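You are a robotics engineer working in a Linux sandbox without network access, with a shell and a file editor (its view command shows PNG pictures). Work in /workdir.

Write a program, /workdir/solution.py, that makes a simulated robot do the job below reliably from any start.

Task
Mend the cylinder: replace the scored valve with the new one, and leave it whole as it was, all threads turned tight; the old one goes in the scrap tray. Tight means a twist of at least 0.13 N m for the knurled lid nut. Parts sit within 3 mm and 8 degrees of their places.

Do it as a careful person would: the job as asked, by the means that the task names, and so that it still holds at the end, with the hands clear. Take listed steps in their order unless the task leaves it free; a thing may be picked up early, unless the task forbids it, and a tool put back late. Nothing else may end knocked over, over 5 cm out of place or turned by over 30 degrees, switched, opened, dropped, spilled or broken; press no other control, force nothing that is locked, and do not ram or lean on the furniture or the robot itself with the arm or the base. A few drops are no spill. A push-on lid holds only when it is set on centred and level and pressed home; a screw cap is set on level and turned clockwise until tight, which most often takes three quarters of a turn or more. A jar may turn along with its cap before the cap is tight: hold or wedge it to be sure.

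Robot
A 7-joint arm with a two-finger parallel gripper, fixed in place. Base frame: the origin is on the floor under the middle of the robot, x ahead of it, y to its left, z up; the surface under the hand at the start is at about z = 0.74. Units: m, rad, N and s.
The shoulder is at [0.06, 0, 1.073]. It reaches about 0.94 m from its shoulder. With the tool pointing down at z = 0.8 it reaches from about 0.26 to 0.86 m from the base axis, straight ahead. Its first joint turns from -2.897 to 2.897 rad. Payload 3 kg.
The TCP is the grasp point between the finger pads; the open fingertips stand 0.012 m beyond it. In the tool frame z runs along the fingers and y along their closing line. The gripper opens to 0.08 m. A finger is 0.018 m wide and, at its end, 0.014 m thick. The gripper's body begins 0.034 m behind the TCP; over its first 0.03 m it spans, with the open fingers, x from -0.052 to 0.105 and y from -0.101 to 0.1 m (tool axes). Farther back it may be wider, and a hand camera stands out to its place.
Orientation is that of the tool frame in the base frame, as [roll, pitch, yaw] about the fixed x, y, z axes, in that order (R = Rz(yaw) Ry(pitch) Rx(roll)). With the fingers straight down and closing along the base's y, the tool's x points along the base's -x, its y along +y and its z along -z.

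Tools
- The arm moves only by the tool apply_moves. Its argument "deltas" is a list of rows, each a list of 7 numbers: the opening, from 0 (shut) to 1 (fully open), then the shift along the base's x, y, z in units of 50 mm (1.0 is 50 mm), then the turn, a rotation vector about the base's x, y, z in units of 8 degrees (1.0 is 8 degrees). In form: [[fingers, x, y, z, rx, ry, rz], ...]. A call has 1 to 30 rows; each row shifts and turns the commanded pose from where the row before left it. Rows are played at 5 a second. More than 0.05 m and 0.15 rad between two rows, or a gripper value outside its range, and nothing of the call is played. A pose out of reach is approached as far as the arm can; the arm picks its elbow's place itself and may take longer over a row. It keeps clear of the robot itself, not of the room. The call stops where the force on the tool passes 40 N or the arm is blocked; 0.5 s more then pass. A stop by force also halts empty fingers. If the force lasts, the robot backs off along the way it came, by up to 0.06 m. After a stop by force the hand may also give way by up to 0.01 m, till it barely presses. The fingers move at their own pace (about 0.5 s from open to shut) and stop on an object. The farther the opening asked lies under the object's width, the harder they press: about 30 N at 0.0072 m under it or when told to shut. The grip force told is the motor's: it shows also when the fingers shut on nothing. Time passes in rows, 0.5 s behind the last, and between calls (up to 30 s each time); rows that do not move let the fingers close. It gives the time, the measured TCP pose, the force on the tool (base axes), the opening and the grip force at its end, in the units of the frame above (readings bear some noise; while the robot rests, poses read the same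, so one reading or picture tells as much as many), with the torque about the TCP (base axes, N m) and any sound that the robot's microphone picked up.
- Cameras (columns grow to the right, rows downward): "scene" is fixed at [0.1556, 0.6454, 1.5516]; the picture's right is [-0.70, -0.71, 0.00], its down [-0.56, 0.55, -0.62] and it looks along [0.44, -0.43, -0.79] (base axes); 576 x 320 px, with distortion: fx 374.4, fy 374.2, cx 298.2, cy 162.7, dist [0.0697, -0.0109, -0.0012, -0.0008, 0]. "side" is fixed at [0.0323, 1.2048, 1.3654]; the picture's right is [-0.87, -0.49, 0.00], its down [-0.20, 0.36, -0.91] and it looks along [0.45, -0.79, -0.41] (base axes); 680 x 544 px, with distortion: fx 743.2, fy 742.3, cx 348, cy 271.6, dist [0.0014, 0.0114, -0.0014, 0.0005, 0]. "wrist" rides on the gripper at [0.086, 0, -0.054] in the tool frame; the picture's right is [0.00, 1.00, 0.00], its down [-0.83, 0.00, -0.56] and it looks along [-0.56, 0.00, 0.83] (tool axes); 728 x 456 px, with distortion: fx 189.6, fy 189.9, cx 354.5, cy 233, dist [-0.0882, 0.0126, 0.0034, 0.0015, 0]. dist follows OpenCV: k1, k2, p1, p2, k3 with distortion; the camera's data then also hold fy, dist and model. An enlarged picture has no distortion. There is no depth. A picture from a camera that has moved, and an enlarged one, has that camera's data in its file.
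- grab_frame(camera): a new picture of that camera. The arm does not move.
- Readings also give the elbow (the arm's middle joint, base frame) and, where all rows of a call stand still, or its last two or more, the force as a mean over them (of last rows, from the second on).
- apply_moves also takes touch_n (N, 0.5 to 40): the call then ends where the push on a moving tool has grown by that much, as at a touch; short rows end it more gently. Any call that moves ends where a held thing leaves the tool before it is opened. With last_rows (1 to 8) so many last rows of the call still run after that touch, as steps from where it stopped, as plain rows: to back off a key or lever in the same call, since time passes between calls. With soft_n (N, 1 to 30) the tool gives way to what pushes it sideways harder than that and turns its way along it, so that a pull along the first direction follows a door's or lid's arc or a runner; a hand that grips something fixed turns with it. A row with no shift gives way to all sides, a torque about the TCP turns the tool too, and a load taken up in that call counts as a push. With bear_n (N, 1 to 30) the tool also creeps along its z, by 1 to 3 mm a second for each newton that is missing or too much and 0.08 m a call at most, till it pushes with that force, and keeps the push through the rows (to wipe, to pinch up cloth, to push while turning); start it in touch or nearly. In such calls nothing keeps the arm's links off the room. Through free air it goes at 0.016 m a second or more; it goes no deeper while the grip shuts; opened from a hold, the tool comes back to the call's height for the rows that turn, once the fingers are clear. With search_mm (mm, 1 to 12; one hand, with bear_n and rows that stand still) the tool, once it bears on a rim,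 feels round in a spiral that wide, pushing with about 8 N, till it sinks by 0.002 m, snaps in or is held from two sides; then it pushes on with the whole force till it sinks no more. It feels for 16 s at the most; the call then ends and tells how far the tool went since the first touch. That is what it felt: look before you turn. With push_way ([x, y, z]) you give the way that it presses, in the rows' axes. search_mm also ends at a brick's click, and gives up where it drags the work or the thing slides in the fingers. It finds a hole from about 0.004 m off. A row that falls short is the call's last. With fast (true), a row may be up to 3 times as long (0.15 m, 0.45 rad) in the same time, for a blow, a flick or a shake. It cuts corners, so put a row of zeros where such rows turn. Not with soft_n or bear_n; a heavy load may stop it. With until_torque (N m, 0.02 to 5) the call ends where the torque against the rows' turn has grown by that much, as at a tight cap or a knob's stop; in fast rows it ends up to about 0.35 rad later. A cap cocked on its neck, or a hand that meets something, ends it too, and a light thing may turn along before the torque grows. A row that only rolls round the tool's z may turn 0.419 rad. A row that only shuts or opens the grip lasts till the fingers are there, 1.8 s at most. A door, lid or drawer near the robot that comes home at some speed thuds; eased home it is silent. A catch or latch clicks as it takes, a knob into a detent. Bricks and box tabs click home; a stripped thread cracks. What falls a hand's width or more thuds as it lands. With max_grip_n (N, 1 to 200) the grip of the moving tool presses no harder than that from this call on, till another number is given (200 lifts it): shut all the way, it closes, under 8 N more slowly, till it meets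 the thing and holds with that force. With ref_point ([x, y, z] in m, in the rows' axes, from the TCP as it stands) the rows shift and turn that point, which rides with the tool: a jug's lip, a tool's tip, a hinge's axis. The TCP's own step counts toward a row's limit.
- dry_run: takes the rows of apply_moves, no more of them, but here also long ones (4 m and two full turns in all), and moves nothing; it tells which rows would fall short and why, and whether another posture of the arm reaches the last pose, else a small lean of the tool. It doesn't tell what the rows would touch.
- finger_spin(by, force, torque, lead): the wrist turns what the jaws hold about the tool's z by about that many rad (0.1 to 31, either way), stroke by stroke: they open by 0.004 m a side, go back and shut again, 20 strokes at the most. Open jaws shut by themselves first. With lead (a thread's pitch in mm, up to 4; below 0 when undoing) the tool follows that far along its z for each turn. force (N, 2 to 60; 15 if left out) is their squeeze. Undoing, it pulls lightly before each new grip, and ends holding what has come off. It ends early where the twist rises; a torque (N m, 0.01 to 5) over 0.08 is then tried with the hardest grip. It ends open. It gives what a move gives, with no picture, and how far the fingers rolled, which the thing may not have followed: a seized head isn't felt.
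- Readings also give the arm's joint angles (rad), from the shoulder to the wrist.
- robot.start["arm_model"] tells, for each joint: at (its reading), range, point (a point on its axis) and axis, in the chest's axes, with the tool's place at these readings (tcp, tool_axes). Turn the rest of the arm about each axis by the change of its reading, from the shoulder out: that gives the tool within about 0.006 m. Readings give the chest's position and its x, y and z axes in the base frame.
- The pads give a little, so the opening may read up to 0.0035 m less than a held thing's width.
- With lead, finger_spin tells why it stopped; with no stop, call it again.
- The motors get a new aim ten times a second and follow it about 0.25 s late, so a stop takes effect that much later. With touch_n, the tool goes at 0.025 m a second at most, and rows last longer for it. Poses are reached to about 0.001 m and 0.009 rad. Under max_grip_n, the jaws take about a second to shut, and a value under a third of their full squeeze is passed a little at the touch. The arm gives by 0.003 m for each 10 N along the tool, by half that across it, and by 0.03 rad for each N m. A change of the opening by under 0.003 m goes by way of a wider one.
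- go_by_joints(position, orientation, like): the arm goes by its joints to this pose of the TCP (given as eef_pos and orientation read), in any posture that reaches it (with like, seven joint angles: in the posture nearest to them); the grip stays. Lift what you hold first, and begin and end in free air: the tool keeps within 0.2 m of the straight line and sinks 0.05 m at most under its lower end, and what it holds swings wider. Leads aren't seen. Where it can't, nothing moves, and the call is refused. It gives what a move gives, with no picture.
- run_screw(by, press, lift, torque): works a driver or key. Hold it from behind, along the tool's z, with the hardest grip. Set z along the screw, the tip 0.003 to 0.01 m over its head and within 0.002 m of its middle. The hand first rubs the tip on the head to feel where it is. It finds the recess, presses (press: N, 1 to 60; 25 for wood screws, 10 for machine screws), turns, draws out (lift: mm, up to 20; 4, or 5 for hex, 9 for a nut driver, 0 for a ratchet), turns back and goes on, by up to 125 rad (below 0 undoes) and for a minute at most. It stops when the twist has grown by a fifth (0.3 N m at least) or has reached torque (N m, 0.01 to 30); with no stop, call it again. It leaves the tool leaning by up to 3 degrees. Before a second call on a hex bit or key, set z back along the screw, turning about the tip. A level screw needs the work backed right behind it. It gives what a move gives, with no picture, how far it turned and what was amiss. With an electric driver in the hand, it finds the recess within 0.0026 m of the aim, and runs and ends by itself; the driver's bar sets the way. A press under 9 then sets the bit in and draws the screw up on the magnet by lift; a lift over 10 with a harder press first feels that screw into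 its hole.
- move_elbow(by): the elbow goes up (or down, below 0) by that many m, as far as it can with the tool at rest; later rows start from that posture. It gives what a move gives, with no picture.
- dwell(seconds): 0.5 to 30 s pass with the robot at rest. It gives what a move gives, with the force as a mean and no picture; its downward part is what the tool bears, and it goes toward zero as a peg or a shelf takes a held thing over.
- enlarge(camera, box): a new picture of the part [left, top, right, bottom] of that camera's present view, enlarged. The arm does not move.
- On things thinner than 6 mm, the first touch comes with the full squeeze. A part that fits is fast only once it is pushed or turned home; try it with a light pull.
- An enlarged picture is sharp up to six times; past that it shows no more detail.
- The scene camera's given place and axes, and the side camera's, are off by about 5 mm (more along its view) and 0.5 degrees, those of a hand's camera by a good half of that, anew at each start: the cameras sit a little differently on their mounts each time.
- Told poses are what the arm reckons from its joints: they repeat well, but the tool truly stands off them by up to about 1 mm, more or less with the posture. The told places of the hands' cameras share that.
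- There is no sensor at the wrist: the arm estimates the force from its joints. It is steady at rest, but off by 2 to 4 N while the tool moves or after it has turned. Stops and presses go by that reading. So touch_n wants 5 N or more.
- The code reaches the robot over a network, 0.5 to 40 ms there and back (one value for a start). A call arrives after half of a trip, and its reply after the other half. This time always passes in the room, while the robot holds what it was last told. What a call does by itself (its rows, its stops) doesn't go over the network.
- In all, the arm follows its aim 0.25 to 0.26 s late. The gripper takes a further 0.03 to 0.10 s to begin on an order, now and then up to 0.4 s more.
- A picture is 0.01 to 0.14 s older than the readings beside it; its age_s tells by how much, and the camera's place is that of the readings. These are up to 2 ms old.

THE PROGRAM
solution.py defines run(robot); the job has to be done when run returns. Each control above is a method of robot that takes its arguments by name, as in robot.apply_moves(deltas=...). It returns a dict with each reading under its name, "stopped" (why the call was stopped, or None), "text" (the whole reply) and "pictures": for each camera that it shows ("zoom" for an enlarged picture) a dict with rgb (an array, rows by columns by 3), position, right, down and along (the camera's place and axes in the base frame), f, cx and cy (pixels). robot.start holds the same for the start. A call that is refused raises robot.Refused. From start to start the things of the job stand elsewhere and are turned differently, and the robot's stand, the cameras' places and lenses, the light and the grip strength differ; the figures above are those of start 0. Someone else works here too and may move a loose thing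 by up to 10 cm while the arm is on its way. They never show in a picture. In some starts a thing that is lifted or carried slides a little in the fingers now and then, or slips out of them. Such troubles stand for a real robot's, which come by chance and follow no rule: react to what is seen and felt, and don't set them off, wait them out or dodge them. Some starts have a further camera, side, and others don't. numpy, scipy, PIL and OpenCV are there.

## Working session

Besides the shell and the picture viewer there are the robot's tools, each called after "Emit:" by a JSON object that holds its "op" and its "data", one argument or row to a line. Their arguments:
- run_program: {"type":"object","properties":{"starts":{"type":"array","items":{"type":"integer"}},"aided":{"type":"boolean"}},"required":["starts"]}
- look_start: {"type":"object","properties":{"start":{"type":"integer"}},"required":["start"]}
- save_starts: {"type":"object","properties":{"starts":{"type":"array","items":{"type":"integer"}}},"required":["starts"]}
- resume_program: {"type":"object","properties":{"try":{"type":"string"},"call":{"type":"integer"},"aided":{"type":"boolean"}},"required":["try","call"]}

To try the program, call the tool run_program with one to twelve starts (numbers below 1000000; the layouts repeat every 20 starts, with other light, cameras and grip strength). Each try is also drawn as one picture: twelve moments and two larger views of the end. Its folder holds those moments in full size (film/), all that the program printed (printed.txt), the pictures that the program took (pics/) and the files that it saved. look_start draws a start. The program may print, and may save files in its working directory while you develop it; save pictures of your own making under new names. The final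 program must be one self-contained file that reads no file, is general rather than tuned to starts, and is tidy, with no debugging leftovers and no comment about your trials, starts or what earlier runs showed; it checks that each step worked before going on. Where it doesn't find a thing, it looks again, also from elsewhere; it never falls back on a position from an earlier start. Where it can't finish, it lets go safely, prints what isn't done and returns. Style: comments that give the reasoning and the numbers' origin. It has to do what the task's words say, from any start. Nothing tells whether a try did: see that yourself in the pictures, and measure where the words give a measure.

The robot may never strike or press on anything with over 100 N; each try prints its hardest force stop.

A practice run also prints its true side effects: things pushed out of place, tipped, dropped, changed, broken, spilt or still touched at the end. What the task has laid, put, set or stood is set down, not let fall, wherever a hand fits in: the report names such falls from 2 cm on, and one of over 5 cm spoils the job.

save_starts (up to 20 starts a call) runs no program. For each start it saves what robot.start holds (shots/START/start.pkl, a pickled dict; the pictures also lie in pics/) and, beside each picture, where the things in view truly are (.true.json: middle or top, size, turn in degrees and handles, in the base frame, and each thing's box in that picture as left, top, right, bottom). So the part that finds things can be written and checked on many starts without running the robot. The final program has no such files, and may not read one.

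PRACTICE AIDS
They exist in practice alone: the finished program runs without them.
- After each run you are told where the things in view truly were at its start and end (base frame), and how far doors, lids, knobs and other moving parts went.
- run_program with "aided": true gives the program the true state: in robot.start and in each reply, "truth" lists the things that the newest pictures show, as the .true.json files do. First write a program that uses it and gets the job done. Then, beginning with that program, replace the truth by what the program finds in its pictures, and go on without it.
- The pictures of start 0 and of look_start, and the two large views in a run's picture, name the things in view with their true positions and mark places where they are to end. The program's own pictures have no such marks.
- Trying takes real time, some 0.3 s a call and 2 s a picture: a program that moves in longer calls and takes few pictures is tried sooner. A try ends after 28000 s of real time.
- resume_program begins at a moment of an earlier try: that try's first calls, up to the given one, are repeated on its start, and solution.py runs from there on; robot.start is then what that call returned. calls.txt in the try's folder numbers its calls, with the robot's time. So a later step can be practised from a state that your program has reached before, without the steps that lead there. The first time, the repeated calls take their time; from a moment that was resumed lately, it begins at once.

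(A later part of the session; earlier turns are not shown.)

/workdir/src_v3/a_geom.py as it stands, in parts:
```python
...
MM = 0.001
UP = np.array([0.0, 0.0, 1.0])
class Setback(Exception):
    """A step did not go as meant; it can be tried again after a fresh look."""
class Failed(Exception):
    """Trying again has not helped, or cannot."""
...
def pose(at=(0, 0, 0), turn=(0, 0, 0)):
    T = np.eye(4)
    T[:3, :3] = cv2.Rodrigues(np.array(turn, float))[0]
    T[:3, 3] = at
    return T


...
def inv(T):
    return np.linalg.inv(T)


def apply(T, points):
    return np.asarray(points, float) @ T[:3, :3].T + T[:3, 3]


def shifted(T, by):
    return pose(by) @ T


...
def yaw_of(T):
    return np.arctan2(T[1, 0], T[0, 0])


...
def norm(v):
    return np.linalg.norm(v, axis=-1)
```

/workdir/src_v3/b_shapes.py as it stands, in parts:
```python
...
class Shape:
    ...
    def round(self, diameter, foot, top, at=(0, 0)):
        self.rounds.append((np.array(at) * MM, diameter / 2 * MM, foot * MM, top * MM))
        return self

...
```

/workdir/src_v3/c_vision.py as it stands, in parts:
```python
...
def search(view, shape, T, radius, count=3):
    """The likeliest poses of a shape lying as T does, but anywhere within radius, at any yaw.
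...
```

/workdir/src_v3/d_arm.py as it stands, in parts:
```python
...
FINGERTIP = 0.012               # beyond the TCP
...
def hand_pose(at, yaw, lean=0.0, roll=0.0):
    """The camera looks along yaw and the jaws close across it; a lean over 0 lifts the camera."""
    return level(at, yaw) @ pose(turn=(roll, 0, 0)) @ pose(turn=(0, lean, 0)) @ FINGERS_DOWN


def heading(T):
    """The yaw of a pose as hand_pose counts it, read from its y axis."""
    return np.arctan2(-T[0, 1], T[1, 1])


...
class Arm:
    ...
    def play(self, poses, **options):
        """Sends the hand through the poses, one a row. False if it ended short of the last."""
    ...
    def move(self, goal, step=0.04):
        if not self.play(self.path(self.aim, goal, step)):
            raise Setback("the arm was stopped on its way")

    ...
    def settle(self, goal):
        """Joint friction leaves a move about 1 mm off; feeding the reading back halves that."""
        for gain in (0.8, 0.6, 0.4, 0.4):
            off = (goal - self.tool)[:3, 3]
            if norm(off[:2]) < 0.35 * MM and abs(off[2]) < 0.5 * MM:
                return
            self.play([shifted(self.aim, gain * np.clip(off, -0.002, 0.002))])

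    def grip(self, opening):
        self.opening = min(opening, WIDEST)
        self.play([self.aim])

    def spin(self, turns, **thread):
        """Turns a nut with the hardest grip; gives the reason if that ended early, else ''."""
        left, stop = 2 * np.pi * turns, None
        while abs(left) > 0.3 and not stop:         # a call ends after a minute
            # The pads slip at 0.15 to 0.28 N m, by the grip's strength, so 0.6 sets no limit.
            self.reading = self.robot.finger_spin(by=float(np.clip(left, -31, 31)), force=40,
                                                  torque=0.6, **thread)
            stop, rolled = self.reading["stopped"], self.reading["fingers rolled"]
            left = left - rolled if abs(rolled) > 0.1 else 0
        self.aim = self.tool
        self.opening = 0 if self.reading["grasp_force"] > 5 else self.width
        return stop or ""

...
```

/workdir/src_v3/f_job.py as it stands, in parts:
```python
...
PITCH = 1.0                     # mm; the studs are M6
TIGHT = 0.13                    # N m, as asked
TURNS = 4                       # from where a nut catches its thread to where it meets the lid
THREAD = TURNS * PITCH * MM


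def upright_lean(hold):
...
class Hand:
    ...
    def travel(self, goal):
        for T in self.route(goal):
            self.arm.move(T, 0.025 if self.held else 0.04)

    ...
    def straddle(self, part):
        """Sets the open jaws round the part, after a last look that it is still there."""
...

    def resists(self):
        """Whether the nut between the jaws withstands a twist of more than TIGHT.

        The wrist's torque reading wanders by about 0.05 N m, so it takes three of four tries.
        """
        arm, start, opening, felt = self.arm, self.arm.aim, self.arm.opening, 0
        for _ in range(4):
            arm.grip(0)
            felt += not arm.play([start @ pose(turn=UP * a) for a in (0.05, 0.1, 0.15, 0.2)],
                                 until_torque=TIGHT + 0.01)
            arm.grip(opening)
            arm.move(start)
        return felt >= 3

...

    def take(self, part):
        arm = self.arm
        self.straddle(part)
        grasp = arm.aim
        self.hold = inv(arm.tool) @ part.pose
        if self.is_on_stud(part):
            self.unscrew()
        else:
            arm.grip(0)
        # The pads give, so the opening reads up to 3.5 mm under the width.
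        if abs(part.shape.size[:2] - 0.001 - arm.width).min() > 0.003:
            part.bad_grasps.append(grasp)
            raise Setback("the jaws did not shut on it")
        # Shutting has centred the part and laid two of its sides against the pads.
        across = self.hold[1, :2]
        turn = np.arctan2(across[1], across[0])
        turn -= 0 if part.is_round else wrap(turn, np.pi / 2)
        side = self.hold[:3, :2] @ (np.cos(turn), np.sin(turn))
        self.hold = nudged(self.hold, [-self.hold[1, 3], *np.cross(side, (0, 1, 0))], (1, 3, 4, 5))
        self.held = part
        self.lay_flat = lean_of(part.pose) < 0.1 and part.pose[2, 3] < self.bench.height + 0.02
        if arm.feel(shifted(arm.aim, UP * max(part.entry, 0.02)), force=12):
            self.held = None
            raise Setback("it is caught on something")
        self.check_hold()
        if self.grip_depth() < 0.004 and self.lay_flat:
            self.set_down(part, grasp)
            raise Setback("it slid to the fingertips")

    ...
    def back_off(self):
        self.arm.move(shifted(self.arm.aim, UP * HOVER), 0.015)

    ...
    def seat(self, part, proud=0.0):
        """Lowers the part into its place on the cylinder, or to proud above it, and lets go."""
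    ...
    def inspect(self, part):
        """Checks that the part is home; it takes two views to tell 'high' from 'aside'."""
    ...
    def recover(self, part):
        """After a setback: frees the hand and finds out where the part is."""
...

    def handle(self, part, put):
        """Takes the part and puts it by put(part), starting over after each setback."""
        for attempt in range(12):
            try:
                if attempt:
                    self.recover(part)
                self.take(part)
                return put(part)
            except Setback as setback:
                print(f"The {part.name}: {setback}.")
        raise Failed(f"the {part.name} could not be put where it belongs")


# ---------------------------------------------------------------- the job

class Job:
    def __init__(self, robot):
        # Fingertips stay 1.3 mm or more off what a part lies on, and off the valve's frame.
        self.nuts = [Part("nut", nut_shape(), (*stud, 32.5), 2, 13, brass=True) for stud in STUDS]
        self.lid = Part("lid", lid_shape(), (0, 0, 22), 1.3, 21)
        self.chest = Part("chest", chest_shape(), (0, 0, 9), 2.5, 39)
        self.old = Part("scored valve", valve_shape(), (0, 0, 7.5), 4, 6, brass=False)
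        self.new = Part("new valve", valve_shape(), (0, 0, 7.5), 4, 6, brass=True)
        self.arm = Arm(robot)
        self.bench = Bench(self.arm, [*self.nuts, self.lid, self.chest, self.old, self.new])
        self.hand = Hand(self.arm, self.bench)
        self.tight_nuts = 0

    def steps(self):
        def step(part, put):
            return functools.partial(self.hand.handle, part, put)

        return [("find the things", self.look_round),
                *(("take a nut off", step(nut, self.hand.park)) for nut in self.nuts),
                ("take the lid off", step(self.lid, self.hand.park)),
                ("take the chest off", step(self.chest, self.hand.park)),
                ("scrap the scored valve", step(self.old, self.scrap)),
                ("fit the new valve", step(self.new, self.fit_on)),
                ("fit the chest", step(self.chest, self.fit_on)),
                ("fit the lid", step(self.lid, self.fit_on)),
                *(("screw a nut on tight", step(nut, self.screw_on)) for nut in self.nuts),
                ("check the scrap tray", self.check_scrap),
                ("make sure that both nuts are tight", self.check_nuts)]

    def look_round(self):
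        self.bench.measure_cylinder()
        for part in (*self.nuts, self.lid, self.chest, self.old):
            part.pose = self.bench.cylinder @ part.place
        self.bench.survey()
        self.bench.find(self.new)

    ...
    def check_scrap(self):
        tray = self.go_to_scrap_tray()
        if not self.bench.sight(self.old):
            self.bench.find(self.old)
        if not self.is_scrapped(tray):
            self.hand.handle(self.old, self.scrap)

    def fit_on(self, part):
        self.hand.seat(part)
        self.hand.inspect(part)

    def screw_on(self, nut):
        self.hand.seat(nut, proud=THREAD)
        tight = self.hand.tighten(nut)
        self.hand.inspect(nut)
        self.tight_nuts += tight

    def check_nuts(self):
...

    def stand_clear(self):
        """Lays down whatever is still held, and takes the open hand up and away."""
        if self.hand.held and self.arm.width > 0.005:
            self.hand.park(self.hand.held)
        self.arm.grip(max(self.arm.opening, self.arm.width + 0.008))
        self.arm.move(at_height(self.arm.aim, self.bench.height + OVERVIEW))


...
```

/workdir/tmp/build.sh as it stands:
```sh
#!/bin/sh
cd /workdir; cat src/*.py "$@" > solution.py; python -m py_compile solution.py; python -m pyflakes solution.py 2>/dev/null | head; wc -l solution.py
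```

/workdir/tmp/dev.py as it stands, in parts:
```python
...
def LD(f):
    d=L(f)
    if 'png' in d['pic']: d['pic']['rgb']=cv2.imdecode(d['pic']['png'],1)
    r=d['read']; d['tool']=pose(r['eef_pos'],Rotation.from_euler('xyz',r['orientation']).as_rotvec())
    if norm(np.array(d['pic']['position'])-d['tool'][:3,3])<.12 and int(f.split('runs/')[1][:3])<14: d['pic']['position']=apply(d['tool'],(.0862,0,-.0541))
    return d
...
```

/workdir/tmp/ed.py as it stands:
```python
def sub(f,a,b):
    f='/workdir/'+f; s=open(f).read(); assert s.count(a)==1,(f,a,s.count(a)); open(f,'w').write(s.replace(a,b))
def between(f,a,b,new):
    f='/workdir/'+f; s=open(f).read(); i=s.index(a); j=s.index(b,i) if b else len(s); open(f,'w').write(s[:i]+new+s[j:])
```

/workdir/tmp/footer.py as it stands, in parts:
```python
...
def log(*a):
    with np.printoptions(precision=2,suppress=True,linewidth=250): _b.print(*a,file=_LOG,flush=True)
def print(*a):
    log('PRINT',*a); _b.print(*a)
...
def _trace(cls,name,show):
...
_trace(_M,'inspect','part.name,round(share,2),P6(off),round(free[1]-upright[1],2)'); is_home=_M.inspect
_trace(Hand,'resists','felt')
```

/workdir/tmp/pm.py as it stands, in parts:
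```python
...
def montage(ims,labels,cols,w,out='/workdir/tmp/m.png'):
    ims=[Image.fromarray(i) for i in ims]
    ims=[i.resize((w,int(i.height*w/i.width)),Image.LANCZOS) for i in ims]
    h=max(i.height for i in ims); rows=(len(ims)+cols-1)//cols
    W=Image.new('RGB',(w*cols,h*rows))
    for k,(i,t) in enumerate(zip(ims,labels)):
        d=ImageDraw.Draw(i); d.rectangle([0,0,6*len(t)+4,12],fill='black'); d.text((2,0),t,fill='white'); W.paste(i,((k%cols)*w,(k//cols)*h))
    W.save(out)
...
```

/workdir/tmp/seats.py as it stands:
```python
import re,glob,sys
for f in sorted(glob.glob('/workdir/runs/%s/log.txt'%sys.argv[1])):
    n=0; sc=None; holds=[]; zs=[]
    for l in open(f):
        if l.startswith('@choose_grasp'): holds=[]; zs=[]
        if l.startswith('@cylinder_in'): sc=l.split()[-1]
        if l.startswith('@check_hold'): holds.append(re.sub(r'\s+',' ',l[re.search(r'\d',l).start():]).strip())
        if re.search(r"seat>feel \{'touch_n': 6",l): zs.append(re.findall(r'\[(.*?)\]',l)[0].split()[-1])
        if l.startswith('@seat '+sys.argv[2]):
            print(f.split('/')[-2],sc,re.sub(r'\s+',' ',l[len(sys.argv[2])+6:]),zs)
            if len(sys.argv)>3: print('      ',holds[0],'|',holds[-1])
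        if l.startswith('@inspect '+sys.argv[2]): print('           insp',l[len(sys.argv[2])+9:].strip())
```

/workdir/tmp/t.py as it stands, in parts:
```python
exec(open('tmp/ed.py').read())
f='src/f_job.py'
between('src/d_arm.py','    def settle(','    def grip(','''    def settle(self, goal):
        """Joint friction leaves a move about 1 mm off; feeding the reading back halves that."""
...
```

```bash
cd /workdir && python - <<'E'
exec(open('tmp/ed.py').read())
between('src/f_job.py','    def resists(self):','    def take(self, part):','''    def run_down(self, nut):
        """Turns a nut that has been set on its stud down to the lid."""
        arm = self.arm
        rise = FINGERTIP + nut.tip_gap - nut.shape.size[2] / 2 + THREAD
        self.centre(hand_pose(apply(self.bench.cylinder @ nut.place, UP * rise), heading(arm.aim)))
        if "nothing" in arm.spin(TURNS + 0.5, lead=PITCH):
            raise Setback("it left the stud")

    def centre(self, goal):
        """Sets the open jaws round a nut's axis, as spinning wanders off it by a mm or two."""
        self.arm.grip(NUT_OPENING)
        self.arm.move(goal)
        self.arm.settle(goal)

    def stroke(self, angle, **stop):
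        """Grips a nut, turns clockwise, lets go and turns back. True if the turn was stopped."""
        arm, start = self.arm, self.arm.aim
        arm.grip(0)
        whole = arm.play([start @ pose(turn=UP * angle * k / 4) for k in (1, 2, 3, 4)], **stop)
        arm.grip(NUT_OPENING)
        arm.move(start)
        return not whole

    def tighten(self, nut):
        """Twists a nut that is down on the lid well past TIGHT, and feels that it resists.

        The pads slip at 0.005 N m for each N of grip, which a weak grip leaves just short of
        TIGHT. But slipping pads still draw the nut on by about 2 degrees a turn, and each
        degree adds 0.0075 N m, so that four such turns bring it to 0.18 N m or more.
        """
        arm = self.arm
        self.straddle(nut)
        axis = arm.tool
        arm.grip(0)
        twist = min(TIGHT + 0.01, 0.005 * arm.reading["grasp_force"])
        for _ in range(2):
            arm.spin(2)
            self.centre(axis)
        # The torque reading wanders by about 0.05 N m, so it takes three stops out of four.
        stops = sum(self.stroke(0.2, until_torque=twist) for _ in range(4))
        # Any stop by torque may turn the nut back a few degrees, so whole strokes come last.
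        for _ in range(2):
            self.stroke(1.2)
        self.back_off()
        if stops < 3:
            raise Setback("it was not felt to resist the twist")

''')
sub('src/f_job.py','''THREAD = TURNS * PITCH * MM
''','''THREAD = TURNS * PITCH * MM
NUT_OPENING = 0.031             # 6 mm to spare on either side of a nut
''')
between('src/f_job.py','    def handle(self, part, put):','# ---------------------------------------------------------------- the job','''    def handle(self, part, *actions):
        """Does the actions to the part one after another, starting over after each setback."""
        for attempt in range(12):
            try:
                if attempt:
                    self.recover(part)
                for action in actions:
                    action(part)
                return
            except Setback as setback:
                print(f"The {part.name}: {setback}.")
        raise Failed(f"the {part.name} met with one setback after another")


''')
between('src/f_job.py','        self.tight_nuts = 0\n','    def look_round','''
    def steps(self):
        hand = self.hand

        def step(part, *actions):
            return functools.partial(hand.handle, part, *actions)

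        return [("find the things", self.look_round),
                *(("take a nut off", step(nut, hand.take, hand.park)) for nut in self.nuts),
                ("take the lid off", step(self.lid, hand.take, hand.park)),
                ("take the chest off", step(self.chest, hand.take, hand.park)),
                ("scrap the scored valve", step(self.old, hand.take, self.scrap)),
                ("fit the new valve", step(self.new, hand.take, hand.seat, hand.inspect)),
                ("fit the chest", step(self.chest, hand.take, hand.seat, hand.inspect)),
                ("fit the lid", step(self.lid, hand.take, hand.seat, hand.inspect)),
                *(("screw a nut on", step(nut, hand.take, self.screw_on)) for nut in self.nuts),
                *(("tighten a nut", step(nut, hand.tighten)) for nut in self.nuts),
                ("check the scrap tray", self.check_scrap)]

''')
sub('src/f_job.py','self.hand.handle(self.old, self.scrap)','self.hand.handle(self.old, self.hand.take, self.scrap)')
between('src/f_job.py','    def fit_on(self, part):','    def stand_clear','''    def screw_on(self, nut):
        self.hand.seat(nut, proud=THREAD)
        self.hand.run_down(nut)
        self.hand.inspect(nut)

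''')
sub('tmp/footer.py',"_trace(Hand,'resists','felt')","_trace(Hand,'tighten','twist,stops')")
sub('src/d_arm.py','''            # The pads slip at 0.15 to 0.28 N m, by the grip's strength, so 0.6 sets no limit.''','''            # The pads slip at 0.1 to 0.25 N m, by the grip's strength, so 0.6 sets no limit.''')
E
tmp/build.sh tmp/footer.py; for p in chest lid 'new valve' nut; do python tmp/seats.py '017*' "$p" | grep -v "NameError" | cut -c1-150; done
```

```text
1616 solution.py
017_start20 0.87  (0, 0) [ 0.8 -0. -0.4] [-0.1 -0. 0.1]  ['816.3']
           insp 0.92 [ 0.6  0.3 -0.5] [0.  0.  0.1] -0.01
017_start21 0.83  (0, 0) [ 0.4 -0.1 -0.7] [-0.6 -0.2 0.2]  ['817.1']
           insp 0.83 [-0.3 -0.  -0.4] [ 0.   0.  -0.1] 0.02
017_start22 0.89  (0, 0) [ 0.5 -0.2 -0.3] [ 0.3 0.1 -0.2]  ['816.6']
           insp 0.95 [ 0.1 -0.1  0. ] [ 0.   0.  -0.1] 0.0
017_start23 0.86  (0, 0) [ 0.1 -0.4 -0.7] [-0.1 -0.1 0.3]  ['826.4', '816.4']
           insp 0.92 [-0.  -0.2 -0.5] [0.  0.  0.2] -0.0
017_start24 0.86  (0, 0) [ 0.5 -0.4 -0.3] [ 0.2 -0.1 -0. ]  ['816.6']
           insp 0.87 [ 0.1 -0.3  0.1] [ 0.  0. -0.] -0.0
017_start25 0.9  [0. 0.] [ 1.5 -0.1 -0.2] [-0.2 0.3 0.3]  ['831.2', '857.4', '821.7']
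           insp 0.89 [ 0.8 -0.2 -0.1] [0.  0.  0.2] -0.03
017_start27 0.93  (0, 0) [ 0.2 -0.4 -0.2] [-0.2 0.1 0.6]  ['817.6']
           insp 0.9 [-0.3 -0.2 -0.4] [0.  0.  0.5] -0.0
017_start30 0.87  [0. 0.] [ 1.1 -0.3 -0.4] [ 0. 0.1 -0.5]  ['821.7', '828.', '827.9']
           insp 0.92 [ 0.4 -0.3 -0.1] [ 0.   0.  -0.5] -0.01
017_start33 0.88  (0, 0) [ 0.4 0.1 -0.2] [-0.2 0. 0.1]  ['816.7']
           insp 0.93 [ 0.3  0.  -0.2] [0.  0.  0.1] -0.0
017_start38 0.86  (0, 0) [ 0.9 0. -0.7] [-0.1 0. -0.3]  ['816.8']
           insp 0.89 [-0.4  0.3 -0. ] [0.  0.  0.1] 0.0
017_start39 0.89  (0, 0) [ 0.3 -0.1 -0.6] [-0.1 -0. 0.1]  ['817.']
           insp 0.88 [-0.2  0.3 -0.1] [0.  0.  0.1] 0.0
017_start6 0.82  (0, 0) [ 0.6 -0.4 -0.4] [ 0.1 0.2 -0.1]  ['838.4', '817.1']
           insp 0.91 [-0.3 -0.4 -0. ] [ 0.   0.  -0.1] 0.01
017_start20 0.69  (0, 0) [ 0.2 -0.3 0.2] [ 0.1 0.1 -0.7]  ['834.4']
           insp 0.92 [ 0.3 -0.2 -0.1] [ 0.   0.  -0.6] -0.03
017_start21 0.75  (0, 0) [0.3 0.3 0.2] [ 0.2 0.3 -0.3]  ['834.4']
           insp 0.92 [-0.1  0.5  0.2] [ 0.   0.  -0.1] -0.0
017_start22 0.85  (0, 0) [ 0.1 -0.6 0.4] [-0. 0.1 -0.3]  ['833.7']
           insp 0.93 [ 0.5 -0.2  0.1] [ 0.   0.  -0.2] 0.0
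017_start23 0.73  (0, 0) [-0.2 -0.1 -0. ] [ 0. -0. 0.2]  ['833.8']
           insp 0.92 [-0.  -0.1  0.1] [0.  0.  0.4] 0.0
017_start24 0.72  (0, 0) [0.2 0.1 0. ] [ 0. 0.2 -0.2]  ['851.3', '833.8']
           insp 0.92 [-0.   0.5  0.1] [ 0.   0.  -0.1] 0.0
017_start25 0.81  (0, 0) [-0.1 0. 0.4] [ 0. -0. 0.2]  ['833.5']
           insp 0.93 [-0.2  0.2  0.3] [0.  0.  0.1] 0.01
017_start27 0.76  (0, 0) [ 0.3 -0.3 -0.4] [-0. -0. -0.3]  ['833.4']
           insp 0.96 [ 0.2 -0.3 -0.1] [ 0.   0.  -0.4] 0.0
017_start30 0.85  (0, 0) [-0.1 0.2 0.3] [-0.1 -0. 0.1]  ['833.4']
           insp 0.94 [ 0.1  0.1 -0. ] [0.  0.  0.2] 0.0
017_start33 0.74  (0, 0) [-0.4 -0.2 0.1] [ 0.3 -0.1 -0.2]  ['834.']
           insp 0.93 [-0.1 -0.   0.1] [ 0.   0.  -0.3] -0.01
017_start38 0.78  (0, 0) [ 0.2 0.3 -0.1] [-0. -0. 0.4]  ['833.8']
           insp 0.93 [-0.1  0.1  0.2] [0.  0.  0.6] -0.0
017_start39 0.75  (0, 0) [-0. -0.2 0.2] [ 0.1 -0.1 0.2]  ['834.1']
           insp 0.93 [0.1 0.  0.4] [0.  0.  0.3] 0.0
017_start6 0.8  (0, 0) [-0.1 0.2 0.4] [-0.2 -0.1 0.4]  ['834.8']
           insp 0.93 [-0.1  0.3  0.1] [0.  0.  0.4] -0.01
017_start20 0.86  (0, 0) [ 0.8 0.9 -0.4] [0.3 0. 0. ]  ['820.1']
           insp 0.89 [-0.4  0.3  0.2] [ 0.   0.  -1.8] 0.01
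017_start21 0.85  (0, 0) [ 0.2 -0.6 -0.1] [-0. -0.1 -0.7]  ['818.2']
           insp 0.82 [-0.6 -0.1  0.3] [0.  0.  0.5] 0.04
017_start22 0.86  (0, 0) [0.3 0. 0.3] [ 0. -0.3 -0.9]  ['818.2']
           insp 0.91 [ 0.4  0.  -0.1] [ 0.   0.  -0.5] 0.01
017_start23 0.87  (0, 0) [ 0.5 0. -0. ] [-0.1 0.1 0.5]  ['824.4']
           insp 0.91 [-0.5  0.   0.5] [0.  0.  0.4] -0.02
017_start24 0.83  (0, 0) [ 0.5 -0.2 -0. ] [-0.2 0.1 -0.5]  ['817.7']
           insp 0.87 [0.3 0.1 0. ] [ 0.  0. -0.] 0.0
017_start25 0.81  (0, 0) [ 0.5 0.1 -0.6] [ 0. -0.1 0.1]  ['818.1']
           insp 0.87 [-0.  -0.2 -0.5] [0.  0.  0.1] 0.04
017_start27 0.88  (0, 0) [ 0. -0.1 -0.1] [ 0.2 -0.1 -0.5]  ['817.8']
           insp 0.89 [-0.2 -0.2  0.6] [ 0.   0.  -1.9] 0.05
017_start30 0.85  (0, 0) [ 0.2 -0.1 -0. ] [ 0.1 -0.2 0.1]  ['817.2']
           insp 0.93 [-0.4  0.4 -0.1] [ 0.   0.  -0.8] -0.02
017_start33 0.83  (0, 0) [ 0. -0.5 -0.2] [ 0. 0.1 -0.1]  ['818.5']
           insp 0.89 [-0.6 -0.2  0.4] [0.  0.  0.6] 0.03
017_start38 0.89  (0, 0) [ 0.1 -0.2 -0.1] [ 0.1 0.2 -0.2]  ['824.5']
           insp 0.88 [-0.5 -0.1  0.1] [ 0.   0.  -0.6] 0.04
017_start39 0.89  (0, 0) [-0. -0.5 -0.3] [ 0. 0.1 -1.2]  ['818.3']
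           insp 0.91 [-0.5 -0.1 -0. ] [0.  0.  0.1] 0.02
017_start6 0.82  (0, 0) [-0.7 0.7 -0.3] [-0.1 -0.1 -0.2]  ['820.7']
           insp 0.83 [-1.   0.4  0.9] [ 0.   0.  -1.3] 0.04
017_start20 0.96  (0, 0) [-0.5 0.1 4.6] [-0.1 -0.1 -0.2]  ['846.']
           insp 0.79 [-0.3  0.6 -0.1] [ 0.  0. -0.] 0.0
017_start20 0.94  (0, 0) [-0. 0.5 3.8] [-0.3 -0.1 0.4]  ['845.9']
           insp 0.84 [-0.4  0.5 -0. ] [0. 0. 0.] 0.02
017_start21 0.97  (0, 0) [ 0.3 -0.6 4.2] [ 0.1 -0.2 0.2]  ['846.']
           insp 0.79 [ 0.  -0.3  0.1] [ 0.  0. -0.] -0.0
017_start21 0.91  (0, 0) [-0.1 0.1 4.2] [-0. -0. 0.1]  ['846.9']
           insp 0.82 [-0.1  0.   0.1] [0. 0. 0.] -0.01
017_start22 0.98  (0, 0) [-0.1 0.4 4.4] [ 0.1 -0. 0.2]  ['846.2']
           insp 0.82 [-0.3  0.6  0.1] [0. 0. 0.] -0.0
017_start22 0.94  (0, 0) [-0.3 0.3 4.4] [ 0.1 -0.2 0.1]  ['850.6']
           insp 0.85 [ 0.1  0.3 -0.1] [ 0.  0. -0.] -0.0
017_start23 0.97  (0, 0) [0.8 0.3 3.7] [ 0.1 -0.2 -0.5]  ['846.']
           insp 0.83 [0.4 0.5 0. ] [0. 0. 0.] -0.0
017_start23 0.92  (0, 0) [0.8 0.6 3.9] [-0.1 -0.1 -0.1]  ['845.8']
           insp 0.84 [ 0.4  0.4 -0.2] [ 0.  0. -0.] 0.0
017_start24 0.95  (0, 0) [-0.2 0.3 4.6] [ 0. -0.1 0.2]  ['845.6']
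           insp 0.82 [-0.2  0.1 -0.2] [0. 0. 0.] 0.02
017_start24 0.93  (0, 0) [0.1 0.3 4.2] [ 0. -0.1 -0. ]  ['846.2']
           insp 0.87 [-0.4  0.4  0.1] [ 0.  0. -0.] 0.02
017_start25 0.97  (0, 0) [-0.1 0. 4. ] [-0.2 -0.1 -0.2]  ['845.8']
           insp 0.81 [-0.6  0.5 -0. ] [0. 0. 0.] 0.02
017_start25 0.91  (0, 0) [-0.4 0.5 4.1] [ 0. 0.2 -0.1]  ['845.8']
           insp 0.85 [-0.4  0.4 -0.1] [0. 0. 0.] -0.01
017_start27 0.95  (0, 0) [0.3 0.1 4.2] [ 0.1 0. -0.1]  ['846.9']
           insp 0.84 [0.3 0.4 0.1] [ 0.  0. -0.] 0.0
017_start27 0.93  (0, 0) [0. 0.4 4.2] [-0.1 -0. 0.3]  ['846.4']
           insp 0.85 [0.2 0.6 0. ] [0. 0. 0.] -0.0
017_start30 0.98  (0, 0) [-0.3 0.1 3.9] [ 0. -0.2 0. ]  ['845.7']
           insp 0.84 [-0.4  0.4  0. ] [0. 0. 0.] 0.01
017_start30 0.95  (0, 0) [-0.8 0.6 4.2] [ 0.1 -0. 0.7]  ['845.6']
           insp 0.88 [-0.6  0.7  0. ] [0. 0. 0.] 0.0
017_start33 0.97  (0, 0) [0.7 0.2 3.8] [-0.1 0. 0.5]  ['846.2']
           insp 0.79 [0.1 0.  0. ] [0. 0. 0.] 0.02
017_start33 0.91  (0, 0) [ 0.5 -0. 3.9] [-0.1 0.4 -0. ]  ['846.8']
           insp 0.86 [ 0.3 -0.4  0. ] [ 0.  0. -0.] -0.01
017_start38 0.96  (0, 0) [0.6 0.1 4.2] [-0.1 0. -0.1]  ['846.4']
           insp 0.81 [ 0.4 -0.2 -0.1] [0. 0. 0.] -0.0
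017_start38 0.92  (0, 0) [ 0.6 -0.1 4.4] [ 0. -0. 0.4]  ['846.5']
           insp 0.88 [ 0.5 -0.5 -0.1] [0. 0. 0.] -0.01
017_start39 0.98  (0, 0) [ 0.2 -0. 4.4] [-0.2 0.3 0.1]  ['846.7']
           insp 0.79 [ 0.2 -0.1 -0.1] [ 0.  0. -0.] 0.01
017_start39 0.93  (0, 0) [-0.2 -0.1 4.8] [ 0. -0.1 0.2]  ['847.']
           insp 0.83 [ 0.3 -0.5  0. ] [0. 0. 0.] 0.01
017_start6 0.97  (0, 0) [0.5 0.1 4.2] [-0. -0. 0.1]  ['847.2']
           insp 0.79 [0.2 0.2 0. ] [ 0.  0. -0.] 0.02
017_start6 0.9  (0, 0) [0.3 0.4 4.7] [-0. -0.4 -0.3]  ['846.9']
           insp 0.84 [0.5 0.3 0. ] [ 0.  0. -0.] 0.03
```

```bash
cd /workdir && python - <<'E'
exec(open('tmp/dev.py').read())
ims=[LD('/workdir/runs/017_start25/v%03d.pkl'%n)['pic']['rgb'] for n in (446,463)]+[LD('/workdir/runs/016_start6/v%03d.pkl'%n)['pic']['rgb'] for n in (456,484)]
montage(ims,list('abcd'),2,560)
E
cat tmp/drop1.py | grep -v "^        \(arm\|log\|for\).*@T" | cut -c1-220
```

```text
def _twist_tests(job,nut):
    arm,hand=job.arm,job.hand
    hand.straddle(nut); T0=arm.aim
    def tz(n=3): 
        v=[]
        for _ in range(n): v.append(arm.robot.dwell(seconds=0.5)['ft_torque'][2])
        return v
    def roll(a,n,**k):
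        A=arm.aim; ok=arm.play([A@pose(turn=(0,0,a*(i+1)/n)) for i in range(n)],**k); return ok,round(float(norm(turn_between(A,arm.tool))),2),arm.reading['ft_torque'][2]
    for closed in (0,1,0,1):
        roll(0.15,2); arm.grip(0 if closed else 0.031); a=tz(); b=roll(0.4,8); c=tz(); arm.grip(0.031); d=tz(); log('@T1',closed,a,b,c,d); arm.move(T0)
    for closed in (0,1,0,1,0,1):
        roll(0.15,2); arm.grip(0 if closed else 0.031); b=roll(0.6,12,until_torque=0.15); arm.grip(0.031); log('@T2',closed,b); arm.move(T0)
    for force in (12,60):
    arm.move(shifted(arm.aim,UP*HOVER))
def _dropper(job,put,rng):
    st={'n':0}; arm,hand,bench=job.arm,job.hand,job.bench
    def f(part):
        if st['n']==0:
            st['n']=1
            C=bench.cylinder; at=apply(C,(rng.uniform(-.07,.07),rng.uniform(0.02,.15),0.07))
            T=hand_pose(at,yaw_of(C)+rng.uniform(-1,1),rng.uniform(-.2,.2))
            hand.travel(shifted(T,UP*0.01)); v=np.r_[rng.normal(size=2),0]; v*=0.02/norm(v)
            arm.opening=arm.width+0.006; arm.play([shifted(T,v),shifted(T,2*v)]); arm.grip(0)
            log('@DROP',part.name,np.round(apply(inv(C),at)*1e3))
            raise Setback('DROP')
        put(part)
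    return f
def _run(robot):
    rng=np.random.default_rng(int(abs(robot.start['pictures']['wrist']['f'])*1000))
    job=Job(robot); job.look_round()
    _twist_tests(job,job.nuts[1])
    parts=[job.nuts[0],job.new]
    for k in range(8):
        if not parts: break
        part=parts[k%len(parts)]
        try: job.hand.handle(part,_dropper(job,job.hand.park,rng)); print('OK')
        except Failed as e:
            print('FAILED',e); parts.remove(part); job.stand_clear()
CAP=900
def print(*a):
    log('PRINT',*a)
```

View /workdir/tmp/m.png

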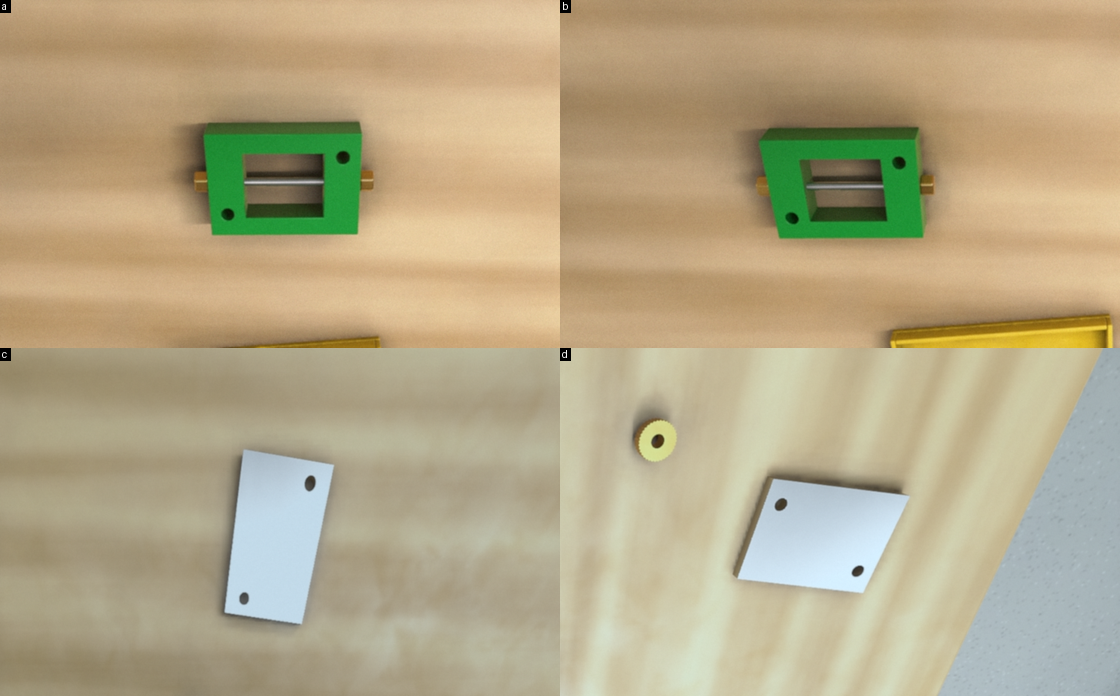

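```bash
cd /workdir && cat > tmp/slips.py <<'E'
import re,glob,sys
TN={'nut':'knurled lid nut','new valve':'new valve','lid':'valve chest lid','chest':'green valve chest','scored valve':'scored valve'}
for f in sorted(glob.glob('/workdir/runs/%s/log.txt'%sys.argv[1])):
    L=open(f).read().split('\n')
    for i,l in enumerate(L):
        if 'left the tool' in l:
            p=[x for x in L[i:i+12] if x.startswith('PRINT The')]
            if not p: continue
            name=p[0][10:].split(':')[0]
            j=next((k for k in range(i,len(L)) if L[k].startswith('@choose')),len(L))
            t=[x.split(TN[name])[1] for x in L[i-3:j] if 'TRUE '+TN[name] in x]
            print(f.split('/')[-2],name,l.split()[1][-28:],re.search(r' t \S+ \[.*?\]',l)[0],re.search(r'row \d+',l)[0],'->',t[-1:] )
E
python tmp/slips.py '01[1-7]*'
```

```text
011_start0 nut park>set_down>travel>move  t 328.7 [462.9 307.2 873.8] row 18 -> [' 0.497 0.321 0.749 -9.0 48']
013_start0 nut park>set_down>feel  t 335.2 [415.1 299.  780.2] row 2 -> [' 0.416 0.3 0.746 -76.0 0']
013_start3 chest fit_on>seat>travel>move  t 522.4 [573.6 315.3 877.4] row 9 -> [' 0.499 0.246 0.749 -78.0 0']
013_start6 lid fit_on>seat>travel>move  t 632.3 [ 336.1 -244.2  874.4] row 4 -> [' 0.334 -0.241 0.744 -132.0 0']
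016_start14 lid park>set_down>travel>move  t 366.8 [693.3 301.6 873.8] row 2 -> [' 0.705 0.296 0.824 -90.0 0']
016_start19 chest t>visit_cylinder>travel>move  t 658.7 [680.3  53.5 873.8] row 3 -> [' 0.674 0.094 0.749 -136.0 0']
016_start6 nut park>set_down>travel>move  t 336.6 [ 547.4 -109.6  872. ] row 21 -> [' 0.567 -0.125 0.749 -43.0 90']
016_start6 nut park>set_down>travel>move  t 372.1 [ 563.6 -119.9  874.9] row 4 -> [' 0.616 -0.071 0.749 141.0 90']
016_start6 lid >overviews>rise_to_view>move  t 792.5 [ 567.1 -219.6 1043.3] row 12 -> [' 0.461 -0.048 0.744 -52.0 180']
017_start22 lid t>visit_cylinder>travel>move  t 605.9 [430.2 494.7 874.1] row 4 -> [' 0.43 0.495 0.744 -90.0 0']
017_start24 new valve er>park>set_down>travel>move  t 468.8 [605.  381.3 873.1] row 2 -> [' 0.602 0.392 0.747 49.0 0']
017_start24 nut t>visit_cylinder>travel>move  t 721.0 [552.8 337.5 873.4] row 1 -> [' 0.545 0.336 0.746 -111.0 0']
017_start25 new valve t>visit_cylinder>travel>move  t 577.5 [524.4 151.8 872.6] row 1 -> [' 0.537 0.161 0.747 -119.0 0']
017_start25 chest t>visit_cylinder>travel>move  t 795.1 [455.9  71.4 874.1] row 4 -> [' 0.463 0.061 0.749 -90.0 0']
017_start27 new valve er>park>set_down>travel>move  t 486.7 [526.3 341.2 874.6] row 12 -> [' 0.581 0.371 0.752 -85.0 90']
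017_start30 nut t>visit_cylinder>travel>move  t 650.7 [609.1 367.3 875.2] row 7 -> [' 0.519 0.388 0.746 -83.0 0']
```

```bash
cd /workdir && cat > tmp/drop2.py <<'E'

def _dropper(job,put,rng):
    st={'n':0}; arm,hand,bench=job.arm,job.hand,job.bench
    def f(part):
        if st['n']==0:
            st['n']=1
            C=bench.cylinder; d=(part.pose-C)[:3,3]*[1,1,0]; d/=norm(d); at=C[:3,3]+UP*.072+d*rng.uniform(0,.12)
            T=hand_pose(at,yaw_of(C)); v=d*0.02*rng.choice([-1,1])
            hand.travel(shifted(T,-v))
            arm.opening=arm.width+0.006; arm.play([T,shifted(T,v)]); arm.grip(0)
            log('@DROP',part.name,np.round(apply(inv(C),at)*1e3))
            raise Setback('DROP')
        put(part)
    return f
def _run(robot):
    rng=np.random.default_rng(int(abs(robot.start['pictures']['wrist']['f'])*1000))
    job=Job(robot)
    for name,step in job.steps()[:5]: step()
    parts=[job.lid,job.chest]
    for k in range(10):
        if not parts: break
        part=parts[k%len(parts)]
        try: job.hand.handle(part,job.hand.take,_dropper(job,job.hand.park,rng)); print('OK')
        except Failed as e:
            print('FAILED',e); parts.remove(part); job.stand_clear()
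CAP=1150
def print(*a):
    log('PRINT',*a)
E
tmp/build.sh tmp/footer.py tmp/drop2.py; rm -rf runs/00* runs/01[0458]_* runs/019_* runs/020_*/pics
```

```text
1644 solution.py
```

Emit:
{"op": "run_program", "data": {
  "starts": [20,21,22,23,25,38],
  "aided": true
}}

```text
start 20: the program ran to its end; ended at 761 s after 457 calls; force stops 0; side effects: none; picture: runs/021_start20/film.png
truly, at the start (base frame, m): new valve middle [0.59, 0.543, 0.751], turned -131.0 degrees; green valve chest middle [0.605, 0.345, 0.811], turned -90.0 degrees; valve chest lid middle [0.605, 0.345, 0.824], turned -90.0 degrees; knurled lid nut middle [0.62, 0.316, 0.834], turned -90.0 degrees; knurled lid nut middle [0.59, 0.374, 0.834], turned -90.0 degrees; scrap tray top [0.582, 0.105, 0.744], turned -99.0 degrees; scrap tray middle [0.582, 0.105, 0.746], turned -99.0 degrees; lagged steam cylinder middle [0.605, 0.345, 0.789], turned -90.0 degrees
truly, at the end (base frame, m): new valve middle [0.59, 0.543, 0.751], turned -131.0 degrees; green valve chest middle [0.501, 0.374, 0.755], turned -100.0 degrees; valve chest lid middle [0.508, 0.42, 0.744], turned -131.0 degrees; knurled lid nut middle [0.423, 0.353, 0.746], turned -93.0 degrees; knurled lid nut middle [0.422, 0.288, 0.746], turned -86.0 degrees; scored valve middle [0.604, 0.345, 0.809], turned -90.0 degrees; scrap tray top [0.582, 0.105, 0.744], turned -99.0 degrees; lagged steam cylinder middle [0.605, 0.345, 0.789], turned -90.0 degrees; scrap tray middle [0.582, 0.105, 0.746], turned -99.0 degrees; shallow blue tray middle [0.618, 0.592, 0.746], turned -89.0 degrees; valve chest leaflet middle [0.921, 0.235, 0.873], turned -91.0 degrees

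start 21: the program ran to its end; ended at 785 s after 478 calls; force stops 0; side effects: none; picture: runs/021_start21/film.png
truly, at the start (base frame, m): new valve middle [0.619, 0.662, 0.753], turned 35.0 degrees; green valve chest middle [0.605, 0.395, 0.811], turned -90.0 degrees; valve chest lid middle [0.605, 0.395, 0.824], turned -90.0 degrees; knurled lid nut middle [0.62, 0.366, 0.834], turned -90.0 degrees; knurled lid nut middle [0.59, 0.424, 0.834], turned -90.0 degrees; scrap tray top [0.644, 0.193, 0.744], turned -91.0 degrees; lagged steam cylinder middle [0.605, 0.395, 0.789], turned -90.0 degrees
truly, at the end (base frame, m): new valve middle [0.619, 0.662, 0.753], turned 35.0 degrees; green valve chest middle [0.499, 0.404, 0.755], turned 111.0 degrees; valve chest lid middle [0.499, 0.448, 0.744], turned -140.0 degrees; knurled lid nut middle [0.411, 0.425, 0.746], turned 102.0 degrees; knurled lid nut middle [0.417, 0.35, 0.746], turned -90.0 degrees; scored valve middle [0.605, 0.395, 0.809], turned -90.0 degrees; scrap tray top [0.644, 0.193, 0.744], turned -91.0 degrees; lagged steam cylinder middle [0.605, 0.395, 0.789], turned -90.0 degrees; scrap tray middle [0.644, 0.193, 0.746], turned -91.0 degrees; shallow blue tray middle [0.655, 0.655, 0.749], turned -90.0 degrees; valve chest leaflet middle [0.923, 0.268, 0.873], turned -91.0 degrees

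start 22: the program ran to its end; ended at 983 s after 623 calls; force stops 0; side effects: none; picture: runs/021_start22/film.png
truly, at the start (base frame, m): new valve middle [0.614, 0.282, 0.747], turned 12.0 degrees; green valve chest middle [0.605, 0.395, 0.811], turned -90.0 degrees; valve chest lid middle [0.605, 0.395, 0.824], turned -90.0 degrees; knurled lid nut middle [0.62, 0.366, 0.834], turned -90.0 degrees; knurled lid nut middle [0.59, 0.424, 0.834], turned -90.0 degrees; scrap tray top [0.621, 0.183, 0.744], turned -95.0 degrees; lagged steam cylinder middle [0.605, 0.395, 0.789], turned -90.0 degrees; scrap tray middle [0.621, 0.183, 0.746], turned -95.0 degrees
truly, at the end (base frame, m): new valve middle [0.614, 0.282, 0.747], turned 12.0 degrees; green valve chest middle [0.508, 0.359, 0.757], turned -59.0 degrees; valve chest lid middle [0.528, 0.421, 0.753], turned -95.0 degrees; knurled lid nut middle [0.464, 0.398, 0.746], turned -82.0 degrees; knurled lid nut middle [0.428, 0.338, 0.746], turned -93.0 degrees; scored valve middle [0.604, 0.395, 0.809], turned -90.0 degrees; scrap tray top [0.621, 0.183, 0.744], turned -95.0 degrees; lagged steam cylinder middle [0.604, 0.395, 0.789], turned -90.0 degrees; scrap tray middle [0.621, 0.183, 0.746], turned -95.0 degrees; shallow blue tray middle [0.645, 0.634, 0.748], turned -95.0 degrees; valve chest leaflet middle [0.893, 0.252, 0.873], turned -85.0 degrees

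start 23: the program ran to its end; ended at 639 s after 367 calls; force stops 0; side effects: none; picture: runs/021_start23/film.png
truly, at the start (base frame, m): new valve middle [0.543, 0.554, 0.751], turned -23.0 degrees; green valve chest middle [0.605, 0.345, 0.811], turned -90.0 degrees; valve chest lid middle [0.605, 0.345, 0.824], turned -90.0 degrees; knurled lid nut middle [0.62, 0.316, 0.834], turned -90.0 degrees; knurled lid nut middle [0.59, 0.374, 0.834], turned -90.0 degrees; scrap tray top [0.59, 0.159, 0.744], turned -71.0 degrees; scrap tray middle [0.59, 0.159, 0.746], turned -71.0 degrees
truly, at the end (base frame, m): new valve middle [0.543, 0.554, 0.751], turned -23.0 degrees; green valve chest middle [0.515, 0.278, 0.749], turned -81.0 degrees; valve chest lid middle [0.514, 0.407, 0.753], turned -129.0 degrees; knurled lid nut middle [0.465, 0.349, 0.746], turned -92.0 degrees; knurled lid nut middle [0.415, 0.301, 0.746], turned -91.0 degrees; scored valve middle [0.605, 0.345, 0.809], turned -90.0 degrees; scrap tray top [0.59, 0.159, 0.744], turned -71.0 degrees; lagged steam cylinder middle [0.605, 0.345, 0.789], turned -90.0 degrees; scrap tray middle [0.59, 0.159, 0.746], turned -71.0 degrees; shallow blue tray middle [0.632, 0.584, 0.746], turned -79.0 degrees; valve chest leaflet middle [0.903, 0.241, 0.873], turned -92.0 degrees

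start 25: the program ran to its end; ended at 1153 s after 765 calls; force stops 0; side effects: none; picture: runs/021_start25/film.png
truly, at the start (base frame, m): new valve middle [0.524, 0.152, 0.747], turned -71.0 degrees; green valve chest middle [0.655, 0.295, 0.811], turned -90.0 degrees; valve chest lid middle [0.655, 0.295, 0.824], turned -90.0 degrees; knurled lid nut middle [0.67, 0.266, 0.834], turned -90.0 degrees; knurled lid nut middle [0.64, 0.324, 0.834], turned -90.0 degrees; scrap tray top [0.627, 0.057, 0.744], turned -85.0 degrees; scrap tray middle [0.627, 0.057, 0.746], turned -85.0 degrees; lagged steam cylinder middle [0.655, 0.295, 0.789], turned -90.0 degrees
truly, at the end (base frame, m): new valve middle [0.524, 0.152, 0.747], turned -71.0 degrees; green valve chest middle [0.48, 0.396, 0.754], turned -91.0 degrees; valve chest lid middle [0.523, 0.329, 0.751], turned -96.0 degrees; knurled lid nut middle [0.5, 0.29, 0.748], turned -74.0 degrees; knurled lid nut middle [0.467, 0.251, 0.746], turned -89.0 degrees; scored valve middle [0.654, 0.295, 0.809], turned -90.0 degrees; scrap tray top [0.627, 0.057, 0.744], turned -85.0 degrees; lagged steam cylinder middle [0.655, 0.295, 0.789], turned -90.0 degrees; shallow blue tray middle [0.665, 0.518, 0.746], turned -85.0 degrees; scrap tray middle [0.627, 0.057, 0.746], turned -85.0 degrees

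start 38: the program ran to its end; ended at 1150 s after 898 calls; force stops 0; side effects: none; picture: runs/021_start38/film.png
truly, at the start (base frame, m): new valve middle [0.096, 0.715, 0.751], turned 109.0 degrees; green valve chest middle [0.29, 0.636, 0.811], turned -45.0 degrees; valve chest lid middle [0.29, 0.636, 0.824], turned -45.0 degrees; knurled lid nut middle [0.321, 0.626, 0.834], turned -45.0 degrees; knurled lid nut middle [0.259, 0.646, 0.834], turned -45.0 degrees; scrap tray top [0.468, 0.518, 0.744], turned -37.0 degrees; lagged steam cylinder middle [0.29, 0.636, 0.789], turned -45.0 degrees
truly, at the end (base frame, m): new valve middle [0.096, 0.715, 0.751], turned 109.0 degrees; green valve chest middle [0.043, 0.615, 0.749], turned -45.0 degrees; valve chest lid middle [0.213, 0.535, 0.744], turned -24.0 degrees; knurled lid nut middle [0.193, 0.489, 0.749], turned 154.0 degrees; knurled lid nut middle [0.137, 0.58, 0.746], turned -54.0 degrees; scored valve middle [0.29, 0.636, 0.809], turned -45.0 degrees; scrap tray top [0.468, 0.518, 0.744], turned -37.0 degrees; scrap tray middle [0.468, 0.518, 0.746], turned -37.0 degrees; lagged steam cylinder middle [0.29, 0.636, 0.789], turned -45.0 degrees
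```

```bash
cd /workdir && tmp/build.sh tmp/footer.py; cat > tmp/drops.py <<'E'
import re,glob,sys
TN={'nut':'knurled lid nut','new valve':'new valve','lid':'valve chest lid','chest':'green valve chest','scored valve':'scored valve'}
for f in sorted(glob.glob('/workdir/runs/%s/log.txt'%sys.argv[1])):
    L=open(f).read().split('\n'); n=0
    for i,l in enumerate(L):
        if l.startswith('@DROP'):
            name=l[6:l.index('[')-1]
            j=next((k for k in range(i,len(L)) if L[k].startswith(('@choose','PRINT FAILED'))),len(L))
            e=next((k for k in range(i,len(L)) if L[k].startswith(('PRINT OK','PRINT FAILED'))),len(L)-1)
            t=[x.split(TN[name])[1] for x in L[i-8:j] if 'TRUE '+TN[name] in x]
            print(f.split('/')[-2][9:],n,name,int(sum(float(v)**2 for v in re.findall(r'-?\d+',l)[:2])**.5),t[-1:],[x.split(':')[-1][-22:] for x in L[i+2:e+1] if x.startswith('PRINT')]); n+=1
E
python tmp/drops.py '021*'; ls runs | tail -3
```

```text
1616 solution.py
20 0 lid 47 [' 0.508 0.42 0.744 -131.0 180'] [' the lid where it lies']
20 1 chest 44 [' 0.458 0.297 0.758 -61.0 168'] ['PRINT OK']
20 2 chest 20 [' 0.501 0.374 0.755 -100.0 8'] ['he chest where it lies']
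21 0 lid 47 [' 0.498 0.45 0.744 -143.0 180'] [' lid is not to be seen']
21 1 chest 44 [' 0.457 0.356 0.749 -88.0 180'] ['PRINT OK']
21 2 chest 20 [' 0.499 0.404 0.755 111.0 8'] ['he chest where it lies']
22 0 chest 44 [' 0.518 0.348 0.758 -119.0 13'] ['PRINT OK']
22 1 lid 20 [' 0.529 0.42 0.753 -94.0 161'] [' the lid where it lies']
22 2 chest 19 [' 0.509 0.36 0.757 -59.0 161'] ['t something beside it.', 't something beside it.', 't something beside it.', 't something beside it.', 't something beside it.', 't something beside it.', 't something beside it.', 't something beside it.', 't something beside it.', 't something beside it.', 't something beside it.', ' setback after another']
23 0 lid 46 [' 0.514 0.407 0.753 -129.0 169'] [' the lid where it lies']
23 1 chest 44 [' 0.515 0.278 0.749 -81.0 180'] ['he chest where it lies']
25 0 lid 47 [' 0.522 0.327 0.751 -96.0 169'] [' lid is not to be seen']
25 1 chest 43 [' 0.545 0.242 0.749 -107.0 180'] ['not stand upright yet.', 'not stand upright yet.', 'not stand upright yet.', 'ed out of the fingers.', 'not stand upright yet.', 'n between the fingers.', 'not stand upright yet.', 'not stand upright yet.', 'not stand upright yet.', 'PRINT CAP']
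38 0 lid 46 [' 0.213 0.535 0.744 -24.0 180'] ['o longer where it was.', 'o longer where it was.', 'o longer where it was.', 'PRINT CAP']
021_start23
021_start25
021_start38
```

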